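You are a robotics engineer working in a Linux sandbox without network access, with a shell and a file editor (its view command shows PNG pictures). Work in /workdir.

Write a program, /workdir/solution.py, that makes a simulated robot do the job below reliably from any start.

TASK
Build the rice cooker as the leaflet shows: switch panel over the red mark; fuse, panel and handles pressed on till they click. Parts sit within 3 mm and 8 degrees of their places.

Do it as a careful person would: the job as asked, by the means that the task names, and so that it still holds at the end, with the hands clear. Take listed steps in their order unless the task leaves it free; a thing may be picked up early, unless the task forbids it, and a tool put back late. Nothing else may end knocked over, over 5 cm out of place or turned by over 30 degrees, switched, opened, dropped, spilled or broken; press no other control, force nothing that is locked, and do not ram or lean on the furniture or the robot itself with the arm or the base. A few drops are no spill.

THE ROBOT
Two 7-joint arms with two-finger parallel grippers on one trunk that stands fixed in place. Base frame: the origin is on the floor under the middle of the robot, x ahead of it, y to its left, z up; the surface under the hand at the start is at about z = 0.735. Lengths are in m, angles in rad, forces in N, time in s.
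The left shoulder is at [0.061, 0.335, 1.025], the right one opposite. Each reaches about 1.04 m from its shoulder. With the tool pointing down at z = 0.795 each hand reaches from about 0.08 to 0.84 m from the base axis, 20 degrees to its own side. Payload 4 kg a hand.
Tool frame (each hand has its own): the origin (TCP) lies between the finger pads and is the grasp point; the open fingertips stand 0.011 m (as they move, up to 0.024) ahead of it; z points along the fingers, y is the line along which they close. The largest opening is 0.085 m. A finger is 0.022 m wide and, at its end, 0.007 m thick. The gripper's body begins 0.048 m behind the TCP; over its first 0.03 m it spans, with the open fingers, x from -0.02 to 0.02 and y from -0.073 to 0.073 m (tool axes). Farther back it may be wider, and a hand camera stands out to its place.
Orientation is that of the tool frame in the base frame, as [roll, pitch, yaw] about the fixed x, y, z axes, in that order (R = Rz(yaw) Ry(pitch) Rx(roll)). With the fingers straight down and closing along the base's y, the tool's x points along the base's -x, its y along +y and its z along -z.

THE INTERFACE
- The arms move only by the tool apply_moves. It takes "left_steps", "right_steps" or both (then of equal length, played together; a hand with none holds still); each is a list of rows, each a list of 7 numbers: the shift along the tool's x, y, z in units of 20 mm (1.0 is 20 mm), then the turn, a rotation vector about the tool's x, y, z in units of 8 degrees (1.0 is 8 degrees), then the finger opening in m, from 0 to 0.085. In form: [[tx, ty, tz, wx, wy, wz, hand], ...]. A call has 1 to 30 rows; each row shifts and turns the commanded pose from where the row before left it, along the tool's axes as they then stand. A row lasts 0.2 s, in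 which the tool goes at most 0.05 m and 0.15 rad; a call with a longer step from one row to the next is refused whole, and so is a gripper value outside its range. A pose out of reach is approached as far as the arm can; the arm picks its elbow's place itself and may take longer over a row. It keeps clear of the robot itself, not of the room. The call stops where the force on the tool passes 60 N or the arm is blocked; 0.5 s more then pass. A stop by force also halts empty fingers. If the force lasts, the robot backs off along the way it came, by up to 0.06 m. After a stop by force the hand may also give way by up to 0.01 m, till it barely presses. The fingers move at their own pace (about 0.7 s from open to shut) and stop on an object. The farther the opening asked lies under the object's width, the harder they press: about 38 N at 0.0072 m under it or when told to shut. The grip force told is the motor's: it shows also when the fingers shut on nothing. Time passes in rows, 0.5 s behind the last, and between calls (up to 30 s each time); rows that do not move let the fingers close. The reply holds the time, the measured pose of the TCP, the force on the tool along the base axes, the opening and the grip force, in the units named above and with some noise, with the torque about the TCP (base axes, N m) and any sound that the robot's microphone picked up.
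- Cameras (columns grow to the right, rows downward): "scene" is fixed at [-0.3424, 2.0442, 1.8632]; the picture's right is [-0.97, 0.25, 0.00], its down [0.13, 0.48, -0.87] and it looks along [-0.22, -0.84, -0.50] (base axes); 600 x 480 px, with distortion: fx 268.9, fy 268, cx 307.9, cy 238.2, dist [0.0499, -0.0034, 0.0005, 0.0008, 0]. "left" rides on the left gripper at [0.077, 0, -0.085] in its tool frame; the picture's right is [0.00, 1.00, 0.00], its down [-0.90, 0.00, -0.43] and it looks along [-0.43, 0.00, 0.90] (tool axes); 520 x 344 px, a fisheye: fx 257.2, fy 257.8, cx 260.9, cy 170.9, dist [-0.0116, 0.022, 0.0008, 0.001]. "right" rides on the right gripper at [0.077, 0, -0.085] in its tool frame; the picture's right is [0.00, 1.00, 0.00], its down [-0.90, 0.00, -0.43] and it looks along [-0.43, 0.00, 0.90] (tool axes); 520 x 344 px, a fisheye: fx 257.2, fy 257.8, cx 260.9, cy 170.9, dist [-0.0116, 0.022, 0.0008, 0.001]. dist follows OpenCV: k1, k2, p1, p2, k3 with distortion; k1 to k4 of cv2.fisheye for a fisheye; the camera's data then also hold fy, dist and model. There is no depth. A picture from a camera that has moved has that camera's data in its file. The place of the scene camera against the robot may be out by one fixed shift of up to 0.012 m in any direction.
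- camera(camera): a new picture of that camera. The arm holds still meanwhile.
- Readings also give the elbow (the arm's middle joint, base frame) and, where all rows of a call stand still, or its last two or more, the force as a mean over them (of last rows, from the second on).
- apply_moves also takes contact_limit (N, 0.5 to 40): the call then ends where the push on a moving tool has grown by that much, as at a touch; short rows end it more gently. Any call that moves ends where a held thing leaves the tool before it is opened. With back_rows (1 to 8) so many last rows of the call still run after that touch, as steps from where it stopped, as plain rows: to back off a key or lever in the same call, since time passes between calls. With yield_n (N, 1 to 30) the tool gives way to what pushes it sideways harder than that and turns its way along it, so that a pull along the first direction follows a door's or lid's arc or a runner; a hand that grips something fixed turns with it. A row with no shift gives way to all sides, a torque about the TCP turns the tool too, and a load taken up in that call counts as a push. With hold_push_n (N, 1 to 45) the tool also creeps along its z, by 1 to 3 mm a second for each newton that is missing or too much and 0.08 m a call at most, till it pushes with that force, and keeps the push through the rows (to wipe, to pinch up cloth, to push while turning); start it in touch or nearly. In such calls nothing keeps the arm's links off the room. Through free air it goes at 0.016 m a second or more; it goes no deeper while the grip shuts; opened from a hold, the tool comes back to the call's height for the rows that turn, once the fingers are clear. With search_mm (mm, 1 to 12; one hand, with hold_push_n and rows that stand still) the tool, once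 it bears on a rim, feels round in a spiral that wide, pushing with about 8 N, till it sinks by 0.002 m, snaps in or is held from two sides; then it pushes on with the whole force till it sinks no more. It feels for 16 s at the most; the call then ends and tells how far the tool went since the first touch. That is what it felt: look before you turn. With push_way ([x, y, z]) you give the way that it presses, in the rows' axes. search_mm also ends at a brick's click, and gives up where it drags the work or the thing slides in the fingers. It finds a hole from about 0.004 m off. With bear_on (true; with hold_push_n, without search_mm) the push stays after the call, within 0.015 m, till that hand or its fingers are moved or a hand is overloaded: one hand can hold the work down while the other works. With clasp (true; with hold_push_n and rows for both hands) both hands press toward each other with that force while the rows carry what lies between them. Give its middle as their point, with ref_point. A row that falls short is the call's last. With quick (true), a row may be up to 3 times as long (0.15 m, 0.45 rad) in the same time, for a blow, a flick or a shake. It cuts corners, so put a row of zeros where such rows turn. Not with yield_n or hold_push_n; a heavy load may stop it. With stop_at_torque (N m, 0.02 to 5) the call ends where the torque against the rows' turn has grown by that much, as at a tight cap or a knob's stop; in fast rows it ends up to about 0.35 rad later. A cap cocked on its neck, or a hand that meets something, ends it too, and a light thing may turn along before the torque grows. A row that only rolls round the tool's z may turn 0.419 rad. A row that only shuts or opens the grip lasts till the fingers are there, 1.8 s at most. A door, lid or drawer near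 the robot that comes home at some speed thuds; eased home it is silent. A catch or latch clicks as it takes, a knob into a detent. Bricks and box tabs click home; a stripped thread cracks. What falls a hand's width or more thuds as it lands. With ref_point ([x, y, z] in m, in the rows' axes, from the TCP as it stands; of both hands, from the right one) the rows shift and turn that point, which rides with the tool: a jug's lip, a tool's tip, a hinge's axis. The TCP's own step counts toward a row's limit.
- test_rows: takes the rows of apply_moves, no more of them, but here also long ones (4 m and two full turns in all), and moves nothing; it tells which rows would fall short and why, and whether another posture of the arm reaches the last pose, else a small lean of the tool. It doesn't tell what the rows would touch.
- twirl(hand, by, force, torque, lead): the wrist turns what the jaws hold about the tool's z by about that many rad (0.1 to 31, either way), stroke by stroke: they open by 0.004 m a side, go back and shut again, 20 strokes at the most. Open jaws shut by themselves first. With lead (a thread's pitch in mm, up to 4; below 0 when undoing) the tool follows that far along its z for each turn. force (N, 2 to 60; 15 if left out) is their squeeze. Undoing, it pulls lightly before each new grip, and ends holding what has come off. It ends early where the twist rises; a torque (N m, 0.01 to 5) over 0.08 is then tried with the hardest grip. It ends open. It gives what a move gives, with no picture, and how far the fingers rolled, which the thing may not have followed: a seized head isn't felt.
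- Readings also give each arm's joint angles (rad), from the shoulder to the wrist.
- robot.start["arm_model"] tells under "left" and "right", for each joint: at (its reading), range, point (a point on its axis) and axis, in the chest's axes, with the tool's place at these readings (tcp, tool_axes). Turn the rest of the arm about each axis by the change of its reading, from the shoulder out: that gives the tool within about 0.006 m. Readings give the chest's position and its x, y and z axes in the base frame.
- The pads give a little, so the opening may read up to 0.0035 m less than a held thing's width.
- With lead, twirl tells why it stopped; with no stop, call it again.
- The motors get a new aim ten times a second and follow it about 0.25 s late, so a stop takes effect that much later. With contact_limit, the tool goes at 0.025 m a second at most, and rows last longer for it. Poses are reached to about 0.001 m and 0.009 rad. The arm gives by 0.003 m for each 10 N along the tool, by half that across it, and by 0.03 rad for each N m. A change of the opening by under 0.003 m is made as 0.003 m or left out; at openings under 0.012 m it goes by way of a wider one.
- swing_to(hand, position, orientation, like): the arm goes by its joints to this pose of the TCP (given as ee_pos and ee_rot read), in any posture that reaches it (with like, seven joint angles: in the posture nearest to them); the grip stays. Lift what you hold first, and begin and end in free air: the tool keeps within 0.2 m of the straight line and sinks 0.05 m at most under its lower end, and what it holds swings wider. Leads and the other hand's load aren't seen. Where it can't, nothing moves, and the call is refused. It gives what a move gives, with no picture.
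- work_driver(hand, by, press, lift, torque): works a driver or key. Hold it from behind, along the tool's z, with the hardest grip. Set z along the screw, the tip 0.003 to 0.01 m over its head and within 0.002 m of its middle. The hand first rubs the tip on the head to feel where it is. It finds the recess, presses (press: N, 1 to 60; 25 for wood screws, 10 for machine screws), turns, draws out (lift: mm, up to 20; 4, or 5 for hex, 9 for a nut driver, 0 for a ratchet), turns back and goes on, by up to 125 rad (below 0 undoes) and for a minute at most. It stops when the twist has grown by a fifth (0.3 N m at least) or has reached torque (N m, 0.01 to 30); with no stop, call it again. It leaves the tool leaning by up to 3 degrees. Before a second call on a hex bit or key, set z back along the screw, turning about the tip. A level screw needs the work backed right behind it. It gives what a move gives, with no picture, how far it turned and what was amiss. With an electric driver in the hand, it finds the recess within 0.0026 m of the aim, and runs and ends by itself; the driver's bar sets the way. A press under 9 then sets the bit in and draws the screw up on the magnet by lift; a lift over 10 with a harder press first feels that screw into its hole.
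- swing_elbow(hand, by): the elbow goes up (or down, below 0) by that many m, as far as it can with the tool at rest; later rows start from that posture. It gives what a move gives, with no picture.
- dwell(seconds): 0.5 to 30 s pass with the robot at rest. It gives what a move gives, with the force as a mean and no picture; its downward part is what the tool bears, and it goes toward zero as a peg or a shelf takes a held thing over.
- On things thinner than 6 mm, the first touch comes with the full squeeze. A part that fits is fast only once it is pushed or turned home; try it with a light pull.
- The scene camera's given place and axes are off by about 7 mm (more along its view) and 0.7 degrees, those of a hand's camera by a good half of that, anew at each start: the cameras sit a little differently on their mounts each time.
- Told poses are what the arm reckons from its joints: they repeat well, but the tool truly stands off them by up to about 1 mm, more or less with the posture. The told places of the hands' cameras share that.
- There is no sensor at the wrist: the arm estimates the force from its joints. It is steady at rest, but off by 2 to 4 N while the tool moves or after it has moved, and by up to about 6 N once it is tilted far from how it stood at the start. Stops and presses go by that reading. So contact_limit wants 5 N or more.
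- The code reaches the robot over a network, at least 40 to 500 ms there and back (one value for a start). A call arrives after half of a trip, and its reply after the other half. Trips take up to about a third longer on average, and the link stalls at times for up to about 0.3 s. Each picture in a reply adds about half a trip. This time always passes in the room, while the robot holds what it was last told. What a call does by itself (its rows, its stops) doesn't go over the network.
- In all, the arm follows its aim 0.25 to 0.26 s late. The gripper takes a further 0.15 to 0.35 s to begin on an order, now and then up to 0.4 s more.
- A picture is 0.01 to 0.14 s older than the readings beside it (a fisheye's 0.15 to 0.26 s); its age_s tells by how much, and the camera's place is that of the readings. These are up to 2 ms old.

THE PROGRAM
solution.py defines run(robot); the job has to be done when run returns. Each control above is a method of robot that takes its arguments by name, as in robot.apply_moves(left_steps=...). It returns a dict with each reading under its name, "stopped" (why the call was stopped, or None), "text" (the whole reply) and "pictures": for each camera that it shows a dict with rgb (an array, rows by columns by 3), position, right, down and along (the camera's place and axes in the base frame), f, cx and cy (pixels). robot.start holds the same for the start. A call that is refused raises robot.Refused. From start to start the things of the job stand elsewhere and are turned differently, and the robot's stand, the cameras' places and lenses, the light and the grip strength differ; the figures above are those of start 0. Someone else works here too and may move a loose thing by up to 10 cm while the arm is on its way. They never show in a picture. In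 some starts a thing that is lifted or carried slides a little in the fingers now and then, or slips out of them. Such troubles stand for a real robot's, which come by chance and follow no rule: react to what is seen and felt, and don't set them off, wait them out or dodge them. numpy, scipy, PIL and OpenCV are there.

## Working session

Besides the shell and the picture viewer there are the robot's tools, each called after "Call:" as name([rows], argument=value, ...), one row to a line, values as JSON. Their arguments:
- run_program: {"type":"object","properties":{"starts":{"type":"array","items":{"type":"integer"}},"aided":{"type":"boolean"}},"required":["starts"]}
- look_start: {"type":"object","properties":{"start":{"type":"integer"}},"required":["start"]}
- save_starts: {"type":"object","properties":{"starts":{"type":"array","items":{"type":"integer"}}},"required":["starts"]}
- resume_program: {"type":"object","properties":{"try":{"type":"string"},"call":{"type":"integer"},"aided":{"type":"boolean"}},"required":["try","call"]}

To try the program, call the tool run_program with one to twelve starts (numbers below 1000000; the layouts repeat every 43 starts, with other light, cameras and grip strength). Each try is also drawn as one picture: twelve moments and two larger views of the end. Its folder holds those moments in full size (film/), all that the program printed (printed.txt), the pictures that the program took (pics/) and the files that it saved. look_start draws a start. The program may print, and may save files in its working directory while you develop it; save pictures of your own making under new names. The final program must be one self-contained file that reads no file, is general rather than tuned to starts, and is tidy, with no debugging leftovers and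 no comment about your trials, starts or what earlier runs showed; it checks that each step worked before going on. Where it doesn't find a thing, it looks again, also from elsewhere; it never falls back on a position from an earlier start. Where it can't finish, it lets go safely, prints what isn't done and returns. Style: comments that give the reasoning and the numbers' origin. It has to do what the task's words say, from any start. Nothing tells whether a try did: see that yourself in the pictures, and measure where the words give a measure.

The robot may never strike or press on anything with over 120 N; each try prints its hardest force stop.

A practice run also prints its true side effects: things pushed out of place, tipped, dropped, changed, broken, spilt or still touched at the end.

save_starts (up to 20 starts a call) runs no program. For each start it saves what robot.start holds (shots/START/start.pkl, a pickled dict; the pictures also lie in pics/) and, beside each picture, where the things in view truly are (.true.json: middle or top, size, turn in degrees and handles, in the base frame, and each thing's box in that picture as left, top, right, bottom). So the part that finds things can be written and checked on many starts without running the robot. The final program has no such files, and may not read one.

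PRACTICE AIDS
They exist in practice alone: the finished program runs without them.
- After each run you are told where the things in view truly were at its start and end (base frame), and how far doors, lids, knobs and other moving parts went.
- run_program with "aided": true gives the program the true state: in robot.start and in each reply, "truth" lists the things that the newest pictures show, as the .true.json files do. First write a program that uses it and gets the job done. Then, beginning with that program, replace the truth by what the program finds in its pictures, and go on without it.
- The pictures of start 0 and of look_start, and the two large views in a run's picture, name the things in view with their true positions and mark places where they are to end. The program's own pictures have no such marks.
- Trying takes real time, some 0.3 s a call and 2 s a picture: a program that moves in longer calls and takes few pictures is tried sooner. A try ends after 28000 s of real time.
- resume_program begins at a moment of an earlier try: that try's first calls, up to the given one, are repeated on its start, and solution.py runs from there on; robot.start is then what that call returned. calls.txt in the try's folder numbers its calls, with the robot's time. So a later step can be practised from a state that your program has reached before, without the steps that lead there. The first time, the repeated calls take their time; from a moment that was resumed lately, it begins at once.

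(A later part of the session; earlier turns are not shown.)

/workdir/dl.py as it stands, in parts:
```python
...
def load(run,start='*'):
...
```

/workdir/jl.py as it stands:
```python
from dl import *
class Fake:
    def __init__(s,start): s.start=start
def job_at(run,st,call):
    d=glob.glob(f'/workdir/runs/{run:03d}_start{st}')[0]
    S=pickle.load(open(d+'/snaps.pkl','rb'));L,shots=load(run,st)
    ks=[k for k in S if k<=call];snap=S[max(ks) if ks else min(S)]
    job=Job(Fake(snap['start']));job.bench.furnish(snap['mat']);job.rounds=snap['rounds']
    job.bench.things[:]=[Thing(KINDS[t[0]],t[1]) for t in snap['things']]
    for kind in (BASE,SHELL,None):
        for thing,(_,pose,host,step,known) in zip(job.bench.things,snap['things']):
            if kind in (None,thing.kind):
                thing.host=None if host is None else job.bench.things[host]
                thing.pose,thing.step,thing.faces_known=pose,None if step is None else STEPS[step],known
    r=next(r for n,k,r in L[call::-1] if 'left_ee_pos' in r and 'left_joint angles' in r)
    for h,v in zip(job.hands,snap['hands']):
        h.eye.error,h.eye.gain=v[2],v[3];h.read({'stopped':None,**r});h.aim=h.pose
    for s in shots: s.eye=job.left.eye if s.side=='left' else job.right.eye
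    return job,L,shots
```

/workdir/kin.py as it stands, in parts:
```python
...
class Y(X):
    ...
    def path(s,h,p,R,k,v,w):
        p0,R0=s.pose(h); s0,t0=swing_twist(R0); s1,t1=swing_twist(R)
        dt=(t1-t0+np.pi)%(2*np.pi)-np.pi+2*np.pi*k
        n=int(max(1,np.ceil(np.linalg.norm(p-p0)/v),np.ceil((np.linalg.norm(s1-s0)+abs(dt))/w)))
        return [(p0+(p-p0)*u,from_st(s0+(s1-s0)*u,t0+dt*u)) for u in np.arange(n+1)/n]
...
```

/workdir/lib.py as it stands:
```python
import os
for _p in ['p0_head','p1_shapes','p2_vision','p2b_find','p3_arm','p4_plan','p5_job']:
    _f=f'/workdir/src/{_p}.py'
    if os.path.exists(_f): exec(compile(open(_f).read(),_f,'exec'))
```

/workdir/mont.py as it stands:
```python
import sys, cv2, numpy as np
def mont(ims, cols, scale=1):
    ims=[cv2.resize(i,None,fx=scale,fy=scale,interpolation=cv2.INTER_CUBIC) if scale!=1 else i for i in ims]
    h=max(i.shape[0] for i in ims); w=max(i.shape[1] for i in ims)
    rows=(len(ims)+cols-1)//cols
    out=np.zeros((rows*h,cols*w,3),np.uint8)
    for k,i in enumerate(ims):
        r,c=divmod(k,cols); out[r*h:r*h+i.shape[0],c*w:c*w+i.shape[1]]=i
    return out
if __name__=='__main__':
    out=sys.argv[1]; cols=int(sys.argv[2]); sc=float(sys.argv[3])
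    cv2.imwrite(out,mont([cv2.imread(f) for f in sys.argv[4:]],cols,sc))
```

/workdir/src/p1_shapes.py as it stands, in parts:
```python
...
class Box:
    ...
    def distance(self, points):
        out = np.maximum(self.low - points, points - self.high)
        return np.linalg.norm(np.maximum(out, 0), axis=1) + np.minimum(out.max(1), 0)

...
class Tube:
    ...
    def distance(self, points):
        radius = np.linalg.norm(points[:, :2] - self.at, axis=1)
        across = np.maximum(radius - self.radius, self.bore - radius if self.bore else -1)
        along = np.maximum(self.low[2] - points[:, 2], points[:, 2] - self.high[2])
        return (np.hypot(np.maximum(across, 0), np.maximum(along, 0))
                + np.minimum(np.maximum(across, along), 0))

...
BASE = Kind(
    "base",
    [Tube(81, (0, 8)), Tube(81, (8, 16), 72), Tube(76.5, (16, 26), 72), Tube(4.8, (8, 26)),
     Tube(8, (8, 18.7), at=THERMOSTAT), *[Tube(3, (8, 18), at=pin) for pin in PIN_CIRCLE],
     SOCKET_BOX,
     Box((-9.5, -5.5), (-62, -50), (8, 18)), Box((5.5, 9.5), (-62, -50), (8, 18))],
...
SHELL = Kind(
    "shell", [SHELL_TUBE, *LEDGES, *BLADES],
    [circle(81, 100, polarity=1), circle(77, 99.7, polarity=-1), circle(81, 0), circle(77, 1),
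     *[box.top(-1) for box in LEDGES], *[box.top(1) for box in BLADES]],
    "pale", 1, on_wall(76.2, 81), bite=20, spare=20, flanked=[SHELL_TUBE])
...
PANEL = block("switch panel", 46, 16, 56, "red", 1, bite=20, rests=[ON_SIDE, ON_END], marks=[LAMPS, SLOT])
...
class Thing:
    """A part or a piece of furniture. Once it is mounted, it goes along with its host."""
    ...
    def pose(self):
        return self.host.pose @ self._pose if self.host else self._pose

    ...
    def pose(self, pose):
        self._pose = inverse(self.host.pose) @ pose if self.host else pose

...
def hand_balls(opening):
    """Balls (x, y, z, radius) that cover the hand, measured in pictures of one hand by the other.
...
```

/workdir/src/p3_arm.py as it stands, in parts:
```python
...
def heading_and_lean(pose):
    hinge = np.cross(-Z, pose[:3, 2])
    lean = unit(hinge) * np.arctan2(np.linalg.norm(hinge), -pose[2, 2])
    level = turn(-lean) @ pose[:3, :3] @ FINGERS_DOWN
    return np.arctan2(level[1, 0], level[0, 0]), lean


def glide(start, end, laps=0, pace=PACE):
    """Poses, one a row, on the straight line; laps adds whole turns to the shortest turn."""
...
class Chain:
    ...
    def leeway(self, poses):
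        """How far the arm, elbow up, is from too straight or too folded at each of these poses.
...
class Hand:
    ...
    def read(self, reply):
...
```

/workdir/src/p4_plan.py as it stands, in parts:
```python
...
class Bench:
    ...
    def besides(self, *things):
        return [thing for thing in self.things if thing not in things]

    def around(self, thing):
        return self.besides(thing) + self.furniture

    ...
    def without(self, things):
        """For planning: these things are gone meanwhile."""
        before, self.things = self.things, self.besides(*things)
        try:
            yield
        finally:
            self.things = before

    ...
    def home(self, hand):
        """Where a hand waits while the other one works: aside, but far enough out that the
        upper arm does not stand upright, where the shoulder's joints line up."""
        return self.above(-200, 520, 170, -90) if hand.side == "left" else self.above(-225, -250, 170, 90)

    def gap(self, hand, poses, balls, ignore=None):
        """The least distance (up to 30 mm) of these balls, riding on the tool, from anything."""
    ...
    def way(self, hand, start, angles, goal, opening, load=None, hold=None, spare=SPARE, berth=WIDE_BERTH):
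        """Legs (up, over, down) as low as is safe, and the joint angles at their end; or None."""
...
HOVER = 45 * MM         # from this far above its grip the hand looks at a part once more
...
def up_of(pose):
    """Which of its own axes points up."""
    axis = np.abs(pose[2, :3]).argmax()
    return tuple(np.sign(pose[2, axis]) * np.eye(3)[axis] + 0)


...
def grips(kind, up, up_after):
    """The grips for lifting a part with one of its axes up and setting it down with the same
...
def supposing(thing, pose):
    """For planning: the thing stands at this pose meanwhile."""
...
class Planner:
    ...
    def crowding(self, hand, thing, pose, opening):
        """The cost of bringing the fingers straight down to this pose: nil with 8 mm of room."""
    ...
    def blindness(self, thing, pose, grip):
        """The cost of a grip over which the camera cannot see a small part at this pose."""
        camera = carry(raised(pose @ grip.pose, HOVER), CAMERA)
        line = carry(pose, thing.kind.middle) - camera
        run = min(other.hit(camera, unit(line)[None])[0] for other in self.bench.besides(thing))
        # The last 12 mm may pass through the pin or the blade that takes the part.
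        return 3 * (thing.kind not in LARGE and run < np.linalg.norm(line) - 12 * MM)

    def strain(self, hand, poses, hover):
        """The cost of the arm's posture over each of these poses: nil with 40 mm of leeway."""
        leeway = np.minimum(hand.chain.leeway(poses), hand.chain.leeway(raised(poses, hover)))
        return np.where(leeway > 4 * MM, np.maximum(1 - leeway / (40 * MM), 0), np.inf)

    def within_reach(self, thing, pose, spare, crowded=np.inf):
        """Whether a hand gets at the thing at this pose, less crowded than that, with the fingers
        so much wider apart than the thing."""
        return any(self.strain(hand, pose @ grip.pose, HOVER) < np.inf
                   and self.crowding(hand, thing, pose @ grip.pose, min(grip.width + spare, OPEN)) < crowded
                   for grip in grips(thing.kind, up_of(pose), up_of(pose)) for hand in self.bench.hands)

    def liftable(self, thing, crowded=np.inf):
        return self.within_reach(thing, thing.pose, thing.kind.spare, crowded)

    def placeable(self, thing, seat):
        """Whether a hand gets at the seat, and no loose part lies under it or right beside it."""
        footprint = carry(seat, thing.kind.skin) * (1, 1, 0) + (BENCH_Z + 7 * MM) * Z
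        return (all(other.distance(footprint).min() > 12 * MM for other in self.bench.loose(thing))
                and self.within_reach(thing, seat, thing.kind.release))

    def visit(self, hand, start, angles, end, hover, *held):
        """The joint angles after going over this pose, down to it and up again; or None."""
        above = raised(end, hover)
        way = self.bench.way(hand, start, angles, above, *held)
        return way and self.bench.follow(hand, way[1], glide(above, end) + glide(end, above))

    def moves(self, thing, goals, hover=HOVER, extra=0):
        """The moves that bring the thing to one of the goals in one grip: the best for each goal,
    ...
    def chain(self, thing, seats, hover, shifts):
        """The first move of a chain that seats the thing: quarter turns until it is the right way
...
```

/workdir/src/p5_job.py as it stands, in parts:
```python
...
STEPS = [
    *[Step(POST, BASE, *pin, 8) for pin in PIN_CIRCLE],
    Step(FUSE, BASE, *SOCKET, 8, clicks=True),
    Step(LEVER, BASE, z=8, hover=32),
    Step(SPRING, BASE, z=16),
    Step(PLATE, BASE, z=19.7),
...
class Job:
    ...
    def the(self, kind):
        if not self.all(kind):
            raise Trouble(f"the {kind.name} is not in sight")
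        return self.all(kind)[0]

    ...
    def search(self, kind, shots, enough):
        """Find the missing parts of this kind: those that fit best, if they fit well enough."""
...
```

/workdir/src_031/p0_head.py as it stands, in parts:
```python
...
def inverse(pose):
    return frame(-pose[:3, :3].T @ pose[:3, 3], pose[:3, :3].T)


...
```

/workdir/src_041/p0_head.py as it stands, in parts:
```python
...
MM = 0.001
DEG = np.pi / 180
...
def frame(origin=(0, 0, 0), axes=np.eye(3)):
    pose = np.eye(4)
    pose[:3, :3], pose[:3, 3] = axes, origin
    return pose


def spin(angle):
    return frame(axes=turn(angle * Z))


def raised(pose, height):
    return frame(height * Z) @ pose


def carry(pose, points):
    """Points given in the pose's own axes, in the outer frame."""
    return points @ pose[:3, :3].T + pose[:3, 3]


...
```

```bash
cd /workdir && cat > t101.py <<'E'
from jl import *
import time
job,L,shots=job_at(51,321,524)
P=job.planner;B=job.bench
panel=job.the(PANEL);shell=job.the(SHELL)
step=[s for s in STEPS if s.kind is PANEL][0]
seat=shell.pose@step.seat
print(np.round(seat,3),np.round(panel.pose,3),np.round(B.mat,3))
print([ (t.kind.name,np.round(t.middle*1000)) for t in B.things])
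print('placeable',P.placeable(panel,seat),'liftable',P.liftable(panel))
for hand in job.hands:
    print(hand.side,hand.chain.shoulder, np.round(hand.angles,2))
    for g in grips(PANEL,up_of(seat),up_of(seat)):
        put=seat@g.pose
        s=P.strain(hand,put,step.hover)
        c=P.crowding(hand,panel,put,g.width+PANEL.release)
        h,l=heading_and_lean(put)
        if s<np.inf or c<np.inf: print(round(g.width*1000),round(h/DEG),np.round(l/DEG),s,c,np.round(hand.chain.leeway(put)*1000),np.round(hand.chain.leeway(raised(put,step.hover))*1000))
E
python t101.py
```

```text
[[ 0.791 -0.612  0.     0.714]
 [ 0.612  0.791  0.    -0.093]
 [ 0.     0.     1.     0.759]
 [ 0.     0.     0.     1.   ]] [[ 0.999 -0.     0.04   0.557]
 [ 0.04   0.    -0.999 -0.199]
 [ 0.     1.     0.     0.743]
 [ 0.     0.     0.     1.   ]] [[ 1.     0.     0.     0.62 ]
 [ 0.     1.     0.    -0.105]
 [ 0.     0.     1.     0.735]
 [ 0.     0.     0.     1.   ]]
[('shell', array([658., -20., 801.])), ('inner pot', array([ 706., -373.,  780.])), ('lid', array([ 504., -371.,  756.])), ('heating plate', array([658., -19., 764.])), ('switch panel', array([ 558., -227.,  743.])), ('thermal fuse', array([673.,  22., 751.])), ('switch arm', array([657., -19., 747.])), ('side handle', array([582., -78., 830.])), ('side handle', array([733.,  38., 830.])), ('pot sensor', array([657., -19., 771.])), ('sensor spring', array([657., -19., 757.])), ('ceramic post', array([631.,  13., 754.])), ('ceramic post', array([642., -59., 754.])), ('ceramic post', array([699., -13., 754.])), ('base', array([657., -19., 748.]))]
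placeable False liftable True
left [0.0621 0.3351 1.0246] [ 0.05  0.33  0.36  1.98 -0.15  0.86 -1.17]
46 -52 [ 6.  4. -0.] inf 2.118239800566112 -98.0 -102.0
46 -52 [11.  9. -0.] inf 1.874350065816731 -134.0 -138.0
46 -52 [-11.  -9.   0.] 0.8097749713892868 inf 13.0 8.0
46 -52 [17. 13. -0.] inf 1.9991927144492814 -169.0 -172.0
46 -52 [-17. -13.   0.] 0.0 inf 49.0 44.0
46 -52 [22. 17. -0.] inf 2.0588353086798983 -202.0 -205.0
46 -52 [-22. -17.   0.] 0.0 inf 52.0 62.0
46 128 [ 6.  4. -0.] inf 2.118239800566112 -98.0 -102.0
46 128 [-11.  -9.   0.] 0.8097749713892868 inf 13.0 8.0
46 128 [11.  9. -0.] inf 1.874350065816731 -134.0 -138.0
46 128 [-17. -13.   0.] 0.0 inf 49.0 44.0
46 128 [17. 13. -0.] inf 1.9991927144492814 -169.0 -172.0
46 128 [-22. -17.   0.] 0.0 inf 52.0 62.0
46 128 [22. 17. -0.] inf 2.0588353086798983 -202.0 -205.0
46 -52 [-11.  -9.   0.] 0.6950256404631807 inf 17.0 12.0
46 -52 [-17. -13.   0.] 0.0 inf 53.0 49.0
46 -52 [-22. -17.   0.] 0.0 inf 51.0 60.0
46 128 [-11.  -9.   0.] 0.6950256404631807 inf 17.0 12.0
46 128 [-17. -13.   0.] 0.0 inf 53.0 49.0
46 128 [-22. -17.   0.] 0.0 inf 51.0 60.0
46 -52 [ 6.  4. -0.] inf 0.5888339641695097 -103.0 -107.0
46 -52 [11.  9. -0.] inf 0.2861933491636488 -139.0 -143.0
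46 -52 [17. 13. -0.] inf 0.4117461079315131 -174.0 -177.0
46 -52 [-17. -13.   0.] 0.013366878868364074 inf 44.0 39.0
46 -52 [22. 17. -0.] inf 0.4717313986466303 -207.0 -210.0
46 -52 [-22. -17.   0.] 0.0 inf 54.0 64.0
46 128 [ 6.  4. -0.] inf 0.5888339641695097 -103.0 -107.0
46 128 [11.  9. -0.] inf 0.2861933491636488 -139.0 -143.0
46 128 [-17. -13.   0.] 0.013366878868364074 inf 44.0 39.0
46 128 [17. 13. -0.] inf 0.4117461079315131 -174.0 -177.0
46 128 [-22. -17.   0.] 0.0 inf 54.0 64.0
46 128 [22. 17. -0.] inf 0.4717313986466303 -207.0 -210.0
right [ 0.0626 -0.3346  1.0246] [ 0.65  0.62  0.66  1.7  -0.44  0.98 -1.4 ]
46 -52 [ 0. -0.  0.] 0.5617094376738204 inf 23.0 18.0
46 -52 [ 6.  4. -0.] 0.8684981834969815 2.118239800566112 10.0 5.0
46 -52 [-6. -4.  0.] 0.2940851404613051 inf 34.0 28.0
46 -52 [11.  9. -0.] inf 1.874350065816731 -3.0 -8.0
46 -52 [-11.  -9.   0.] 0.05751892181519913 inf 43.0 38.0
46 -52 [17. 13. -0.] inf 1.9991927144492814 -17.0 -22.0
46 -52 [-17. -13.   0.] 0.0 inf 50.0 46.0
46 -52 [22. 17. -0.] inf 2.0588353086798983 -32.0 -36.0
46 -52 [-22. -17.   0.] 0.0 inf 56.0 52.0
46 128 [ 0. -0.  0.] 0.5617094376738204 inf 23.0 18.0
46 128 [-6. -4.  0.] 0.2940851404613051 inf 34.0 28.0
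46 128 [ 6.  4. -0.] 0.8684981834969815 2.118239800566112 10.0 5.0
46 128 [-11.  -9.   0.] 0.05751892181519913 inf 43.0 38.0
46 128 [11.  9. -0.] inf 1.874350065816731 -3.0 -8.0
46 128 [-17. -13.   0.] 0.0 inf 50.0 46.0
46 128 [17. 13. -0.] inf 1.9991927144492814 -17.0 -22.0
46 128 [-22. -17.   0.] 0.0 inf 56.0 52.0
46 128 [22. 17. -0.] inf 2.0588353086798983 -32.0 -36.0
46 -52 [ 0. -0.  0.] 0.5255216012712635 inf 24.0 19.0
46 -52 [ 6.  4. -0.] 0.8260905848076363 inf 12.0 7.0
46 -52 [-6. -4.  0.] 0.26440179979364453 inf 35.0 29.0
46 -52 [-11.  -9.   0.] 0.03449627966646185 inf 44.0 39.0
46 -52 [-17. -13.   0.] 0.0 inf 51.0 46.0
46 -52 [-22. -17.   0.] 0.0 inf 57.0 53.0
46 128 [ 0. -0.  0.] 0.5255216012712635 inf 24.0 19.0
46 128 [-6. -4.  0.] 0.26440179979364453 inf 35.0 29.0
46 128 [ 6.  4. -0.] 0.8260905848076363 inf 12.0 7.0
46 128 [-11.  -9.   0.] 0.03449627966646185 inf 44.0 39.0
46 128 [-17. -13.   0.] 0.0 inf 51.0 46.0
46 128 [-22. -17.   0.] 0.0 inf 57.0 53.0
46 -52 [ 0. -0.  0.] 0.5987049927055834 inf 21.0 16.0
46 -52 [ 6.  4. -0.] inf 0.5888339641695097 9.0 4.0
46 -52 [-6. -4.  0.] 0.3246134428993316 inf 32.0 27.0
46 -52 [11.  9. -0.] inf 0.2861933491636488 -5.0 -10.0
46 -52 [-11.  -9.   0.] 0.08141887276918636 inf 42.0 37.0
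46 -52 [17. 13. -0.] inf 0.4117461079315131 -19.0 -24.0
46 -52 [-17. -13.   0.] 0.0 inf 50.0 45.0
46 -52 [22. 17. -0.] inf 0.4717313986466303 -34.0 -38.0
46 -52 [-22. -17.   0.] 0.0 inf 56.0 52.0
46 128 [ 0. -0.  0.] 0.5987049927055834 inf 21.0 16.0
46 128 [-6. -4.  0.] 0.3246134428993316 inf 32.0 27.0
46 128 [ 6.  4. -0.] inf 0.5888339641695097 9.0 4.0
46 128 [-11.  -9.   0.] 0.08141887276918636 inf 42.0 37.0
46 128 [11.  9. -0.] inf 0.2861933491636488 -5.0 -10.0
46 128 [-17. -13.   0.] 0.0 inf 50.0 45.0
46 128 [17. 13. -0.] inf 0.4117461079315131 -19.0 -24.0
46 128 [-22. -17.   0.] 0.0 inf 56.0 52.0
46 128 [22. 17. -0.] inf 0.4717313986466303 -34.0 -38.0
16 38 [ 0. -0.  0.] 0.5745062862259056 inf 23.0 17.0
16 38 [ 4. -6.  0.] 0.0 inf 60.0 54.0
16 38 [  9. -11.   0.] 0.0 inf 83.0 92.0
16 38 [ 13. -17.   0.] 0.0 inf 49.0 60.0
16 38 [ 17. -22.   0.] 0.5288487602532576 inf 19.0 28.0
16 -142 [ 0. -0.  0.] 0.5745062862259056 inf 23.0 17.0
16 -142 [ 4. -6.  0.] 0.0 inf 60.0 54.0
16 -142 [  9. -11.   0.] 0.0 inf 83.0 92.0
16 -142 [ 13. -17.   0.] 0.0 inf 49.0 60.0
16 -142 [ 17. -22.   0.] 0.5288487602532576 inf 19.0 28.0
16 38 [ 0. -0.  0.] 0.6916249398700743 inf 18.0 12.0
16 38 [ 4. -6.  0.] 0.0 inf 55.0 50.0
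16 38 [  9. -11.   0.] 0.0 inf 85.0 87.0
16 38 [ 13. -17.   0.] 0.0 inf 51.0 61.0
16 38 [ 17. -22.   0.] 0.49490853534245394 inf 20.0 30.0
16 -142 [ 0. -0.  0.] 0.6916249398700743 inf 18.0 12.0
16 -142 [ 4. -6.  0.] 0.0 inf 55.0 50.0
16 -142 [  9. -11.   0.] 0.0 inf 85.0 87.0
16 -142 [ 13. -17.   0.] 0.0 inf 51.0 61.0
16 -142 [ 17. -22.   0.] 0.49490853534245394 inf 20.0 30.0
16 38 [ 0. -0.  0.] 0.4574961624992371 inf 27.0 22.0
16 38 [ 4. -6.  0.] 0.0 inf 65.0 59.0
16 38 [  9. -11.   0.] 0.0 inf 81.0 92.0
16 38 [ 13. -17.   0.] 0.0 inf 48.0 58.0
16 38 [ 17. -22.   0.] 0.5619884251831699 inf 18.0 27.0
16 -142 [ 0. -0.  0.] 0.4574961624992371 inf 27.0 22.0
16 -142 [ 4. -6.  0.] 0.0 inf 65.0 59.0
16 -142 [  9. -11.   0.] 0.0 inf 81.0 92.0
16 -142 [ 13. -17.   0.] 0.0 inf 48.0 58.0
16 -142 [ 17. -22.   0.] 0.5619884251831699 inf 18.0 27.0
```

```bash
cd /workdir && cat > t102.py <<'E'
from jl import *
import time
for call in (94,118,142,524):
    job,L,shots=job_at(51,321,call)
    P=job.planner;B=job.bench
    panel=job.the(PANEL);shell=job.the(SHELL);base=job.the(BASE)
    step=[s for s in STEPS if s.kind is PANEL][0]
    print(call,np.round(base.pose[:2,3]*1000,1),round(np.arctan2(base.pose[1,0],base.pose[0,0])/DEG,1),np.round(B.mat[:2,3]*1000))
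    for dx in (0,8):
      with supposing(shell,frame(dx*MM*X)@base.pose@SHELL_STEP.seat):
        seat=shell.pose@step.seat
        with B.without(B.besides(shell)):
            for hand in job.hands:
                for g in grips(PANEL,up_of(seat),up_of(seat)):
                    put=seat@g.pose
                    s=P.strain(hand,put,HOVER)
                    c=P.crowding(hand,panel,put,g.width+PANEL.release)
                    h,l=heading_and_lean(put)
                    if s<np.inf and c<np.inf: print('  ',dx,hand.side,round(g.width*1000),round(h/DEG),np.round(l/DEG),s,c,np.round(hand.chain.leeway(put)*1000),np.round(hand.chain.leeway(raised(put,HOVER))*1000))
hand=job.right
seat=shell.pose@step.seat
for g in grips(PANEL,up_of(seat),up_of(seat)):
    put=seat@g.pose
    h,l=heading_and_lean(put)
    if P.strain(hand,put,HOVER)<np.inf:
        balls=hand_balls(g.width+PANEL.release)
        out={}
        for t in B.around(panel):
            d=min((t.distance(carry(raised(put,hh*MM),balls[:,:3]))-balls[:,3]).min() for hh in (0,6,14,24,34,45,60,80))
            if d<3*MM: out[t.kind.name]=round(d/MM,1)
        print(round(g.width*1000),round(h/DEG),np.round(l/DEG),np.round(g.pose[:3,3]*1000),out)
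E
python t102.py; sed -n 1,35p runs/051_start321/dev.txt | cut -c1-200
```

```text
94 [657.  -19.6] 39.3 [ 620. -105.]
118 [656.6 -19.6] 39.2 [ 620. -105.]
142 [656.9 -19. ] 39.2 [ 620. -105.]
524 [657.2 -19.5] 38.9 [ 620. -105.]
46 -52 [ 0. -0.  0.] [ 0.  0. 58.] {'shell': np.float64(-3.5)}
46 -52 [-6. -4.  0.] [ 0.  2. 59.] {'shell': np.float64(-8.1)}
46 -52 [-11.  -9.   0.] [ 0.  3. 60.] {'shell': np.float64(-12.6)}
46 -52 [-17. -13.   0.] [ 0.  5. 60.] {'shell': np.float64(-11.2)}
46 -52 [-22. -17.   0.] [ 0.  6. 60.] {'shell': np.float64(-11.9)}
46 128 [ 0. -0.  0.] [ 0.  0. 58.] {'shell': np.float64(-3.5)}
46 128 [-6. -4.  0.] [ 0.  2. 59.] {'shell': np.float64(-8.1)}
46 128 [-11.  -9.   0.] [ 0.  3. 60.] {'shell': np.float64(-12.6)}
46 128 [-17. -13.   0.] [ 0.  5. 60.] {'shell': np.float64(-11.2)}
46 128 [-22. -17.   0.] [ 0.  6. 60.] {'shell': np.float64(-11.9)}
46 -52 [ 0. -0.  0.] [ 0.  5. 58.] {'shell': np.float64(-8.1)}
46 -52 [ 6.  4. -0.] [ 0.  3. 59.] {'shell': np.float64(-3.4)}
46 -52 [-6. -4.  0.] [ 0.  7. 59.] {'shell': np.float64(-12.7)}
46 -52 [-11.  -9.   0.] [ 0.  8. 60.] {'shell': np.float64(-10.9)}
46 -52 [-17. -13.   0.] [ 0. 10. 60.] {'shell': np.float64(-12.4)}
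46 -52 [-22. -17.   0.] [ 0. 11. 60.] {'shell': np.float64(-12.2)}
46 128 [ 0. -0.  0.] [ 0.  5. 58.] {'shell': np.float64(-8.1)}
46 128 [-6. -4.  0.] [ 0.  7. 59.] {'shell': np.float64(-12.7)}
46 128 [ 6.  4. -0.] [ 0.  3. 59.] {'shell': np.float64(-3.4)}
46 128 [-11.  -9.   0.] [ 0.  8. 60.] {'shell': np.float64(-10.9)}
46 128 [-17. -13.   0.] [ 0. 10. 60.] {'shell': np.float64(-12.4)}
46 128 [-22. -17.   0.] [ 0. 11. 60.] {'shell': np.float64(-12.2)}
46 -52 [ 0. -0.  0.] [ 0. -5. 58.] {'shell': np.float64(1.2)}
46 -52 [-6. -4.  0.] [ 0. -3. 59.] {'shell': np.float64(-3.5)}
46 -52 [-11.  -9.   0.] [ 0. -2. 60.] {'shell': np.float64(-8.0)}
46 -52 [-17. -13.   0.] [ 0. -0. 60.] {'shell': np.float64(-12.3)}
46 -52 [-22. -17.   0.] [ 0.  1. 60.] {'shell': np.float64(-11.8)}
46 128 [ 0. -0.  0.] [ 0. -5. 58.] {'shell': np.float64(1.2)}
46 128 [-6. -4.  0.] [ 0. -3. 59.] {'shell': np.float64(-3.5)}
46 128 [-11.  -9.   0.] [ 0. -2. 60.] {'shell': np.float64(-8.0)}
46 128 [-17. -13.   0.] [ 0. -0. 60.] {'shell': np.float64(-12.3)}
46 128 [-22. -17.   0.] [ 0.  1. 60.] {'shell': np.float64(-11.8)}
16 38 [ 0. -0.  0.] [ 0.  0. 60.] {'shell': np.float64(-8.4)}
16 38 [ 4. -6.  0.] [-2.  0. 62.] {'shell': np.float64(-9.1)}
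16 38 [  9. -11.   0.] [-4.  0. 62.] {'shell': np.float64(-10.2)}
16 38 [ 13. -17.   0.] [-6.  0. 63.] {'shell': np.float64(-11.4)}
16 38 [ 17. -22.   0.] [-8.  0. 63.] {'shell': np.float64(-12.8)}
16 -142 [ 0. -0.  0.] [ 0.  0. 60.] {'shell': np.float64(-8.4)}
16 -142 [ 4. -6.  0.] [-2.  0. 62.] {'shell': np.float64(-9.1)}
16 -142 [  9. -11.   0.] [-4.  0. 62.] {'shell': np.float64(-10.2)}
16 -142 [ 13. -17.   0.] [-6.  0. 63.] {'shell': np.float64(-11.4)}
16 -142 [ 17. -22.   0.] [-8.  0. 63.] {'shell': np.float64(-12.8)}
16 38 [ 0. -0.  0.] [ 5.  0. 60.] {'shell': np.float64(-9.1)}
16 38 [ 4. -6.  0.] [ 3.  0. 62.] {'shell': np.float64(-8.3)}
16 38 [  9. -11.   0.] [ 1.  0. 62.] {'shell': np.float64(-9.1)}
16 38 [ 13. -17.   0.] [-1.  0. 63.] {'shell': np.float64(-10.1)}
16 38 [ 17. -22.   0.] [-3.  0. 63.] {'shell': np.float64(-11.2)}
16 -142 [ 0. -0.  0.] [ 5.  0. 60.] {'shell': np.float64(-9.1)}
16 -142 [ 4. -6.  0.] [ 3.  0. 62.] {'shell': np.float64(-8.3)}
16 -142 [  9. -11.   0.] [ 1.  0. 62.] {'shell': np.float64(-9.1)}
16 -142 [ 13. -17.   0.] [-1.  0. 63.] {'shell': np.float64(-10.1)}
16 -142 [ 17. -22.   0.] [-3.  0. 63.] {'shell': np.float64(-11.2)}
16 38 [ 0. -0.  0.] [-5.  0. 60.] {'shell': np.float64(-9.1)}
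16 38 [ 4. -6.  0.] [-7.  0. 62.] {'shell': np.float64(-10.2)}
16 38 [  9. -11.   0.] [-9.  0. 62.] {'shell': np.float64(-11.6)}
16 38 [ 13. -17.   0.] [-11.   0.  63.] {'shell': np.float64(-13.1)}
16 38 [ 17. -22.   0.] [-13.   0.  63.] {'shell': np.float64(-13.2)}
16 -142 [ 0. -0.  0.] [-5.  0. 60.] {'shell': np.float64(-9.1)}
16 -142 [ 4. -6.  0.] [-7.  0. 62.] {'shell': np.float64(-10.2)}
16 -142 [  9. -11.   0.] [-9.  0. 62.] {'shell': np.float64(-11.6)}
16 -142 [ 13. -17.   0.] [-11.   0.  63.] {'shell': np.float64(-13.1)}
16 -142 [ 17. -22.   0.] [-13.   0.  63.] {'shell': np.float64(-13.2)}
   still shell [   0.92 1452.  ]
   still base [   0.88 1519.  ]
   still inner pot [  0.9 972. ]
   still lid [  0.97 707.  ]
   still heating plate [  0.95 862.  ]
[23] t=49 base down right w10 [643. -85. 748.] h97 l0 -> [643. -85. 735.] h57 l0
  check  (5)
  [31] loose base 0.90/253 d[-0.3  0.4  0. ] r[0.  0.  0.2] | t-e [ 0.8 -1.   0. ] tilt 0
  [36] load base 0.91/173 d[-0.   0.1  0.6] r[ 0.1 -0.   0.1] | t-e [ 0.8 -0.7 -0.6] tilt 0
  [39] load base 0.85/173 d[0.1 0.  0.1] r[ 0.   0.1 -0. ] | t-e [ 1.  -0.6 -0.8] tilt 0
  lower 0.1 True
  [45] loose base 0.87/331 d[ 0.4 -0.4  0. ] r[0.  0.  0.1] | t-e [ 0.1 -1.2  0. ] tilt 0
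[46] t=124 ceramic post SEAT left w15 [ 525. -108.  746.] h-90 l0 -> [615. -55. 743.] h-93 l0
  check  (4)
  [55] loose post 0.98/63 d[-0.4 -0.3  0. ] r[0. 0. 0.] | t-e [-0.3 -0.3  0. ] tilt 0
  [60] load post 0.73/49 d[ 0.  -0.2 -0. ] r[-0. -0. -0.] | t-e [-0.5 -0.1  0.7] tilt 0
  [65] load post 0.63/49 d[ 0.  -0.1 -0. ] r[-0.  0. -0.] | t-e [-0.3  0.2  0.4] tilt 0
  [65] host base 0.05/188 d[1.9 1.8 0. ] r[0.  0.  0.2] | t-e [12.2 64.   0. ] tilt 0
the base is not where it was; looking again
   still shell [   0.84 1088.  ]
   still base [   0.04 1636.  ]
   still inner pot [  0.85 689.  ]
   still lid [  0.96 626.  ]
   still heating plate [  0.93 728.  ]
   still switch panel [  0.96 552.  ]
   still thermal fuse [  0.93 326.  ]
   still switch arm [  0.91 435.  ]
   still side handle [  0.93 441.  ]
   still side handle [  0.91 468.  ]
   still pot sensor [  0.94 427.  ]
   still sensor spring [  0.79 247.  ]
   still ceramic post [  0.94 149.  ]
   still ceramic post [  0.94 328.  ]
   still ceramic post [  0.86 321.  ]
  search base [(0.88, 657, -20, 748, 0)]
```

```bash
cd /workdir && cat > t103.py <<'E'
from jl import *
import time
for call in (94,118,142):
    job,L,shots=job_at(51,321,call)
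    P=job.planner;B=job.bench;self=job
    panel=job.the(PANEL);shell=job.the(SHELL);base=job.the(BASE)
    print([ (t.kind.name,np.round(t.middle*1000).tolist(),bool(t.host)) for t in B.things])
    def handy(pose):
        with supposing(shell, frame(8 * MM * X) @ pose @ SHELL_STEP.seat):
            return [self.planner.within_reach(Thing(step.kind, shell.pose), shell.pose @ step.seat, step.kind.release)
                       for step in STEPS if step.host is SHELL and step.clicks]
    for a in sorted(range(-160,181,20),key=abs):
        pose=base.pose@spin(a*DEG)
        with B.without(B.besides(shell)):
            h=handy(pose)
        t=time.time()
        m=next(P.moves(base,[pose]),None)
        print(a,h,m and m.hand.side,round(time.time()-t,2))
    for hand in job.hands:
        for g in grips(BASE,(0,0,1),(0,0,1)):
            pk=base.pose@g.pose
            s=P.strain(hand,pk,HOVER);c=P.crowding(hand,base,pk,g.opening)
            if s<np.inf and c<np.inf: print(hand.side,s,c,np.round(heading_and_lean(pk)[0]/DEG),np.round(heading_and_lean(pk)[1]/DEG))
    break
E
python t103.py | head -70; sed -n 36,60p runs/051_start321/dev.txt | cut -c1-200; grep -n "^BASE" -A22 src/p1_shapes.py
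```

```text
[('shell', [676.0, 163.0, 785.0], False), ('inner pot', [707.0, -373.0, 780.0], False), ('lid', [504.0, -371.0, 756.0], False), ('heating plate', [406.0, 179.0, 744.0], False), ('switch panel', [558.0, -227.0, 743.0], False), ('thermal fuse', [774.0, -48.0, 741.0], False), ('switch arm', [485.0, -237.0, 739.0], False), ('side handle', [369.0, 26.0, 743.0], False), ('side handle', [467.0, -137.0, 743.0], False), ('pot sensor', [355.0, -171.0, 743.0], False), ('sensor spring', [454.0, -49.0, 741.0], False), ('ceramic post', [769.0, 7.0, 746.0], False), ('ceramic post', [525.0, -109.0, 746.0], False), ('ceramic post', [633.0, -252.0, 746.0], False), ('base', [657.0, -20.0, 748.0], False)]
0 [True, True, False] right 0.18
-20 [True, True, True] None 23.3
20 [True, True, False] None 22.56
-40 [True, True, True] right 0.12
40 [True, True, False] right 0.13
-60 [True, True, True] None 29.78
60 [True, True, False] None 28.19
-80 [True, True, True] right 0.31
80 [True, True, False] right 0.15
-100 [True, True, True] None 32.77
100 [True, True, False] None 31.73
-120 [True, True, True] right 0.3
120 [True, True, True] right 0.18
-140 [True, True, True] None 34.03
140 [True, True, True] None 33.33
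-160 [True, True, True] right 0.25
160 [True, True, True] right 0.22
180 [True, True, True] None 33.88
left 0.37297628254866955 0.0 -51.0 [ 0. -0.  0.]
left 0.0 0.0 -51.0 [-5. -4.  0.]
left 0.0 0.0 -51.0 [-11.  -9.   0.]
left 0.08476768555670111 0.0 -51.0 [-16. -13.   0.]
left 0.7761646594202493 0.0 -51.0 [-22. -18.   0.]
left 0.37297628254866955 0.0 129.0 [ 0. -0.  0.]
left 0.0 0.0 129.0 [-5. -4.  0.]
left 0.0 0.0 129.0 [-11.  -9.   0.]
left 0.08476768555670111 0.0 129.0 [-16. -13.   0.]
left 0.7761646594202493 0.0 129.0 [-22. -18.   0.]
left 0.37297628254866955 0.0 -36.0 [ 0. -0.  0.]
left 0.0 0.0 -36.0 [-4. -6.  0.]
left 0.0 0.0 -36.0 [ -8. -11.   0.]
left 0.3280373230843229 0.0 -36.0 [-12. -17.   0.]
left 0.37297628254866955 0.0 144.0 [ 0. -0.  0.]
left 0.0 0.0 144.0 [-4. -6.  0.]
left 0.0 0.0 144.0 [ -8. -11.   0.]
left 0.3280373230843229 0.0 144.0 [-12. -17.   0.]
left 0.37297628254866955 0.0 -21.0 [ 0. -0.  0.]
left 0.0 0.0 -21.0 [-2. -7.  0.]
left 0.0 0.0 -21.0 [ -5. -13.   0.]
left 0.2756729004533949 0.0 -21.0 [ -7. -20.   0.]
left 0.37297628254866955 0.0 159.0 [ 0. -0.  0.]
left 0.0 0.0 159.0 [-2. -7.  0.]
left 0.0 0.0 159.0 [ -5. -13.   0.]
left 0.2756729004533949 0.0 159.0 [ -7. -20.   0.]
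left 0.37297628254866955 0.0 -6.0 [ 0. -0.  0.]
left 0.0 0.0 -6.0 [-1. -7.  0.]
left 0.0 0.0 -6.0 [ -1. -14.   0.]
left 0.0 0.0 -6.0 [ -2. -21.   0.]
left 0.555716206994926 0.0 -6.0 [ -3. -28.   0.]
left 0.37297628254866955 0.0 174.0 [ 0. -0.  0.]
left 0.0 0.0 174.0 [-1. -7.  0.]
left 0.0 0.0 174.0 [ -1. -14.   0.]
left 0.0 0.0 174.0 [ -2. -21.   0.]
left 0.555716206994926 0.0 174.0 [ -3. -28.   0.]
left 0.37297628254866955 0.0 9.0 [ 0. -0.  0.]
left 0.0 0.0 9.0 [ 1. -7.  0.]
left 0.0 0.0 9.0 [  2. -14.   0.]
left 0.0 0.0 9.0 [  3. -21.   0.]
left 0.0 0.0 9.0 [  5. -28.   0.]
left 0.37297628254866955 0.0 -171.0 [ 0. -0.  0.]
left 0.0 0.0 -171.0 [ 1. -7.  0.]
left 0.0 0.0 -171.0 [  2. -14.   0.]
left 0.0 0.0 -171.0 [  3. -21.   0.]
left 0.0 0.0 -171.0 [  5. -28.   0.]
left 0.37297628254866955 0.0 24.0 [ 0. -0.  0.]
left 0.0 0.0 24.0 [ 3. -6.  0.]
left 0.0 0.0 24.0 [  6. -13.   0.]
left 0.0 0.0 24.0 [  9. -19.   0.]
left 0.0 0.0 24.0 [ 12. -26.   0.]
  found base 0.88 [657. -20. 748.] [0. 0. 1.]
[94] t=208 ceramic post SEAT right w15 [769.   7. 746.] h45 l21 -> [630.  13. 743.] h69 l21
  check  (4)
  [101] loose post 0.85/62 d[-0.8 -0.   0. ] r[0. 0. 0.] | t-e [ 0.4 -0.2  0. ] tilt 0
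  [106] load post 0.60/50 d[0.  0.2 0. ] r[ 0.  -0.  -0.1] | t-e [-0.6 -0.5  0.5] tilt 1
  [111] load post 0.70/50 d[0.  0.1 0. ] r[ 0. -0. -0.] | t-e [-0.2 -0.1  0.2] tilt 1
  [111] host base 0.87/259 d[-0.2  0.3  0. ] r[0.  0.  0.1] | t-e [ 0.2 -0.7  0. ] tilt 0
  lower 0.6 False
  [118] host base 0.82/291 d[-0.2 -0.3  0. ] r[ 0.   0.  -0.1] | t-e [ 0.4 -0.4  0. ] tilt 0
  [118] seat post 0.74/62 d[-0.5 -0.3  0. ] r[0. 0. 0.] | t-e [0.5 0.3 0. ] tilt 0
[118] t=282 ceramic post SEAT right w15 [ 525. -109.  746.] h75 l0 -> [642. -59. 743.] h69 l0
  check spring 0.58/50 (5)
  [125] loose post 0.75/64 d[ 0.2 -0.1  0. ] r[0. 0. 0.] | t-e [0.  0.1 0. ] tilt 0
  [130] load post 0.83/53 d[-0.   0.2 -0. ] r[0. 0. 0.] | t-e [-0.1 -0.1 -0.4] tilt 0
  [135] load post 0.66/50 d[0. 0. 0.] r[0. 0. 0.] | t-e [ 0.2 -0.7 -0.8] tilt 0
  [135] host base 0.82/120 d[0.  0.5 0. ] r[0.  0.  0.5] | t-e [ 0.4 -0.9  0. ] tilt 0
  lower 0.6 False
  [142] host base 0.90/307 d[0.3 0.1 0. ] r[ 0.   0.  -0.5] | t-e [ 0.1 -1.   0. ] tilt 0
  [142] seat post 0.91/64 d[ 0.4 -0.1  0. ] r[0. 0. 0.] | t-e [-0.4 -0.7  0. ] tilt 0
[142] t=345 ceramic post SEAT right w15 [ 633. -252.  746.] h90 l7 -> [698. -12. 743.] h54 l7
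  check  (5)
  [149] loose post 0.90/63 d[ 0.5 -0.7  0. ] r[0. 0. 0.] | t-e [-0.2 -0.2  0. ] tilt 0
  [154] load post 0.90/51 d[-0.   0.2 -0. ] r[0. 0. 0.] | t-e [ 0.2 -0.6  0.7] tilt 0
  [159] load post 0.83/52 d[0.  0.3 0. ] r[-0.  0. -0.] | t-e [-0.2 -0.2  0.1] tilt 0
  [159] host base 0.86/378 d[ 0.1 -0.2  0. ] r[0.  0.  0.2] | t-e [-0.1 -0.8  0. ] tilt 0
212:BASE = Kind(
213-    "base",
214-    [Tube(81, (0, 8)), Tube(81, (8, 16), 72), Tube(76.5, (16, 26), 72), Tube(4.8, (8, 26)),
215-     Tube(8, (8, 18.7), at=THERMOSTAT), *[Tube(3, (8, 18), at=pin) for pin in PIN_CIRCLE],
216-     SOCKET_BOX,
217-     Box((-9.5, -5.5), (-62, -50), (8, 18)), Box((5.5, 9.5), (-62, -50), (8, 18))],
218-    [circle(72.1, 25.9, polarity=-1), circle(72, 8.8, polarity=1), circle(81, 15.9),
219-     circle(3.6, 26, polarity=1), circle(8, 18.7, THERMOSTAT, 1),
220-     *[circle(2.2, 18, pin, 1) for pin in PIN_CIRCLE], SOCKET_BOX.top(1)],
221-    "dark", 1, across(9.6), bite=15)
222-POST_TUBE = Tube(7.6, (0, 22), 3.3)
223-POST = Kind("ceramic post", [POST_TUBE], [POST_TUBE.edges(), circle(3.4, 20.7)], "pale", ROUND,
224-            across(15.2), bite=15, flanked=[POST_TUBE], flips=True, rests=[ON_SIDE])
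225-LETTERS = patch(range(-10, 11), (-1.5, 0, 1.5), [16])
226-FUSE = block("thermal fuse", 26, 12, 16, "orange", 2, bite=8, rests=[ON_SIDE, ON_END],
227-             marks=[Mark(Z, LETTERS, LETTERS, RED, 0.17, 3 * MM)])
228-LEVER_FACES = [[circle(11, z), line((-4.5, -12, z), (-4.5, -67, z)), line((-4.5, -67, z), (4.5, -67, z)),
229-                line((4.5, -67, z), (4.5, -12, z))] for z in (0, 8)]
230-LEVER = Kind(
231-    "switch arm", [Tube(11, (0, 8), 5.5), Box((-4.5, 4.5), (-67, -9), (0, 8))],
232-    [*LEVER_FACES[1], circle(6.3, 8, polarity=-1)], "pale", 1,
233-    [pinch(0, -28, 0, 9), pinch(0, -42, 0, 9, 1), pinch(0, -55, 0, 9, 2), Pinch(4 * MM * Z, Z, 8 * MM, 0),
234-     *[pinch(0, 0, angle, 22, 2.5) for angle in (0, 15, -15)]], bite=6, sole=LEVER_FACES[0])Exception ignored on flushing sys.stdout:
BrokenPipeError: [Errno 32] Broken pipe
```

```bash
cd /workdir && cat > t104.py <<'E'
from jl import *
import time
job,L,shots=job_at(51,321,94)
P=job.planner;B=job.bench;self=job
base=job.the(BASE);hand=job.right
G=grips(BASE,(0,0,1),(0,0,1))
m=next(P.moves(base,[base.pose@spin(-40*DEG)]));g=m.grip
print(len(BASE.skin))
for a in (-10,-20,-30,-40,-60):
    pose=base.pose@spin(a*DEG)
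    pick=base.pose@g.pose;put=pose@g.pose
    an=P.visit(hand,hand.aim,hand.angles,pick,HOVER,g.opening)
    w=B.way(hand,raised(pick,HOVER),an,raised(put,HOVER),g.width,base,inverse(g.pose))
    v=P.visit(hand,raised(pick,HOVER),an,put,HOVER,g.width,base,inverse(g.pose))
    print(a,P.crowding(hand,base,put,g.width+BASE.release),P.blindness(base,pose,g),w and len(w[0]),v,v is not None and bool(B.way(hand,raised(put,HOVER),v,B.home(hand),g.width)))
    balls=hand_balls(g.width)
    print([round(B.gap(hand,[raised(put,h*MM)],balls)/MM,3) for h in (45,50,55,57,60,70)], [round(B.gap(hand,[p],balls)/MM,3) for p in glide(raised(put,HOVER),raised(put,140*MM),0,12*MM)])
E
python t104.py
```

```text
452
-10 0.0 0 3 [ 0.5641  1.0916  0.2612  0.7941 -0.2417  1.2784 -2.2162] True
[30.0, 30.0, 30.0, 30.0, 30.0, 30.0] [30.0, 30.0, 30.0, 30.0, 30.0, 30.0, 30.0, 30.0]
-20 0.0 0 None None False
[30.0, 30.0, 30.0, 30.0, 30.0, 30.0] [30.0, 30.0, 30.0, 30.0, 30.0, 30.0, 30.0, 30.0]
-30 0.0 0 3 [ 0.5714  1.0928  0.2831  0.7946 -0.2618  1.2806 -2.5565] True
[30.0, 30.0, 30.0, 30.0, 30.0, 30.0] [30.0, 30.0, 30.0, 30.0, 30.0, 30.0, 30.0, 30.0]
-40 0.0 0 3 [ 0.5934  1.0972  0.3504  0.7965 -0.3238  1.2884 -2.7042] True
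[30.0, 30.0, 30.0, 30.0, 30.0, 30.0] [30.0, 30.0, 30.0, 30.0, 30.0, 30.0, 30.0, 30.0]
-60 0.0 0 None None False
[30.0, 30.0, 30.0, 30.0, 30.0, 30.0] [30.0, 30.0, 30.0, 30.0, 30.0, 30.0, 30.0, 30.0]
```

```bash
cd /workdir && for f in $(grep -l "the base is not where\|the shell is not where" runs/0[2-5]*/dev.txt); do echo "$f: $(grep -n 'SEAT\| down \|base is not where\|shell is not where' $f | grep -B1 'is not where' | cut -c1-60 | tr '\n' '|')"; done; ls -d runs/0[2-5]* | wc -l
```

```text
runs/021_start51/dev.txt: 25:[70] t=149 ceramic post SEAT right w15 [ 702. -249.  746.|34:the shell is not where it was; looking again|
runs/027_start141/dev.txt: 201:[489] t=865 switch panel SEAT left w46 [410. -14. 763.] |224:the shell is not where it was; looking again|237:the shell is not where it was; looking again|250:the shell is not where it was; looking again|263:the shell is not where it was; looking again|
runs/031_start175/dev.txt: 33:[65] t=154 ceramic post SEAT left w15 [448. -99. 746.] h-|41:the base is not where it was; looking again|76:the base is not where it was; looking again|115:the base is not where it was; looking again|151:the base is not where it was; looking again|--|224:[389] t=800 switch arm SEAT left w9 [ 384. -101.  739.] |230:the base is not where it was; looking again|260:[454] t=934 switch arm SEAT left w9 [420. -96. 739.] h18|266:the base is not where it was; looking again|
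runs/031_start180/dev.txt: 1389:[2362] t=4005 lid SEAT right w30 [ 465. -278.  756.] h-|1392:the shell is not where it was; looking again|1395:[2389] t=4045 lid SEAT right w30 [ 465. -279.  756.] h9|1398:the shell is not where it was; looking again|1401:[2417] t=4093 lid SEAT right w30 [ 465. -278.  756.] h1|1404:the shell is not where it was; looking again|
runs/033_start28/dev.txt: 209:[355] t=566 side handle SEAT right w46 [ 476. -147.  743|215:the shell is not where it was; looking again|246:[391] t=626 side handle SEAT right w46 [ 476. -147.  743|252:the shell is not where it was; looking again|282:[426] t=684 side handle SEAT right w46 [ 476. -147.  743|288:the shell is not where it was; looking again|
runs/049_start292/dev.txt: 24:[72] t=148 ceramic post SEAT right w15 [462.  89. 746.] h|25:the shell is not where it was; looking again|
runs/051_start321/dev.txt: 13:[46] t=124 ceramic post SEAT left w15 [ 525. -108.  746.]|19:the base is not where it was; looking again|
185
```

```bash
cd /workdir && cat dl.py | head -40; for f in runs/0[3-5]*/dev.txt; do awk -v f=$f '/ t=[0-9]+ /{t=$2} /is not where it was/{print f, t, $0; exit}' $f; done | cut -c1-110 | awk '{print $2,$4,$5}' | sort -t= -k2 -n | tr '\n' ';'
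```

```text
from lib import *
import pickle,glob,time
from mont import mont
np.set_printoptions(precision=4,suppress=True,linewidth=200)
def load(run,start='*'):
    d=glob.glob(f'/workdir/runs/{run:03d}_start{start}')[0]
    L=pickle.load(open(d+'/log.pkl','rb'))
    eyes={'left':Eye(),'right':Eye()};shots=[];last=None
    for i,(n,k,r) in enumerate(L):
        if 'left_opening' in r: last=r
        for h in('left','right'):
            if h in r.get('pictures',{}):
                s=Shot(r['pictures'][h],eyes[h],raised(frame(last[h+'_ee_pos'],Rotation.from_euler('xyz',last[h+'_ee_rot']).as_matrix()),-SAG),last[h+'_opening']);s.side=h;s.truth=r.get('truth');s.call=i;shots.append(s)
    return L,shots
NAMES={'rice cooker base':BASE,'ceramic post':POST,'switch arm':LEVER,'sensor spring':SPRING,'heating plate':PLATE,'pot sensor':SENSOR,'rice cooker shell':SHELL,'inner pot':POT,'rice cooker lid':LID,'thermal fuse':FUSE,'switch panel':PANEL,'side handle':HANDLE}
def truths(shots):
    out=[]
    for s in shots:
        for t in s.truth or []:
            if t['name'] in NAMES and not any(o['name']==t['name'] and np.linalg.norm(np.subtract(o['centre'],t['centre']))<.01 for o in out): out.append(t)
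    return out
def draw(shot,things,scale=2,others=None,col=(0,255,0)):
    im=cv2.resize(shot.rgb[...,::-1],None,fx=scale,fy=scale,interpolation=cv2.INTER_CUBIC)
    for t in things:
        e=shot.edges_of(t,[o for o in (others or things) if o is not t])
        if len(e):
            for p in shot.project(carry(t.pose,e[:,:3])):
                cv2.circle(im,tuple(np.round(((p+.5)*scale-.5)*16).astype(int)),10,col,-1,cv2.LINE_AA,4)
    return im

SURVEYS=[(9,2)]+[(10,s) for s in (0,3,4,5,14,15,17,18)]
def from_truth(t):
    k=NAMES[t['name']];yaw=t['yaw']*DEG;c=np.array(t['centre'])
    if k is HANDLE: yaw+=np.pi/2
    rest=turn(np.pi/2*X) if t['tilt']>45 else np.eye(3)
    ax=turn(yaw*Z)@rest
    return Thing(k,frame(c-ax@((k.low+k.high)/2),ax))
def on_bench(t):
    t.pose[2,3]+=BENCH_Z-carry(t.pose,t.kind.skin)[:,2].min();return t
def err(th,T):
t=37 ceramic post;t=39 ceramic post;t=40 ceramic post;t=44 ceramic post;t=78 ceramic post;t=116 ceramic post;t=120 ceramic post;t=123 ceramic post;t=124 base is;t=126 ceramic post;t=148 shell is;t=152 inner pot;t=154 base is;t=154 ceramic post;t=164 ceramic post;t=185 switch arm;t=190 ceramic post;t=190 ceramic post;t=210 thermal fuse;t=219 inner pot;t=266 thermal fuse;t=339 thermal fuse;t=380 sensor spring;t=443 pot sensor;t=472 switch panel;t=492 side handle;t=535 pot sensor;t=566 shell is;t=566 switch panel;t=592 inner pot;t=603 lid is;t=615 side handle;t=633 switch arm;t=690 side handle;t=777 switch panel;t=780 side handle;t=857 lid is;t=998 switch panel;t=4005 shell is;
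```

```bash
cd /workdir && cat > t105.py <<'E'
import pickle,glob,re,numpy as np,os
for d in sorted(glob.glob('runs/04[259]_*')+glob.glob('runs/05*')):
    if not os.path.exists(d+'/log.pkl'): continue
    m=re.search(r'the (.*) is not where it was',open(d+'/dev.txt').read())
    if not m: continue
    name=m.group(1)
    if name in('ceramic post','side handle'): continue
    L=pickle.load(open(d+'/log.pkl','rb'));last=None;t=0
    for n,k,r in L:
        t=r.get('time_s',t)
        for x in r.get('truth') or []:
            if x['name'].endswith(name):
                c=np.array(x['centre'])
                if last and np.linalg.norm(c-last[0])>.04 and abs(c[2]-last[0][2])<.004: print(d,name,round(last[1]),round(t));last=None;break
                last=c,t
        else: continue
        break
E
python t105.py
```

```text
runs/045_start281 pot sensor 544 547
runs/049_start288 inner pot 79 82
runs/049_start292 shell 149 152
runs/050_start307 switch panel 683 688
runs/050_start311 pot sensor 619 621
runs/051_start321 base 135 138
runs/051_start325 thermal fuse 346 350
```

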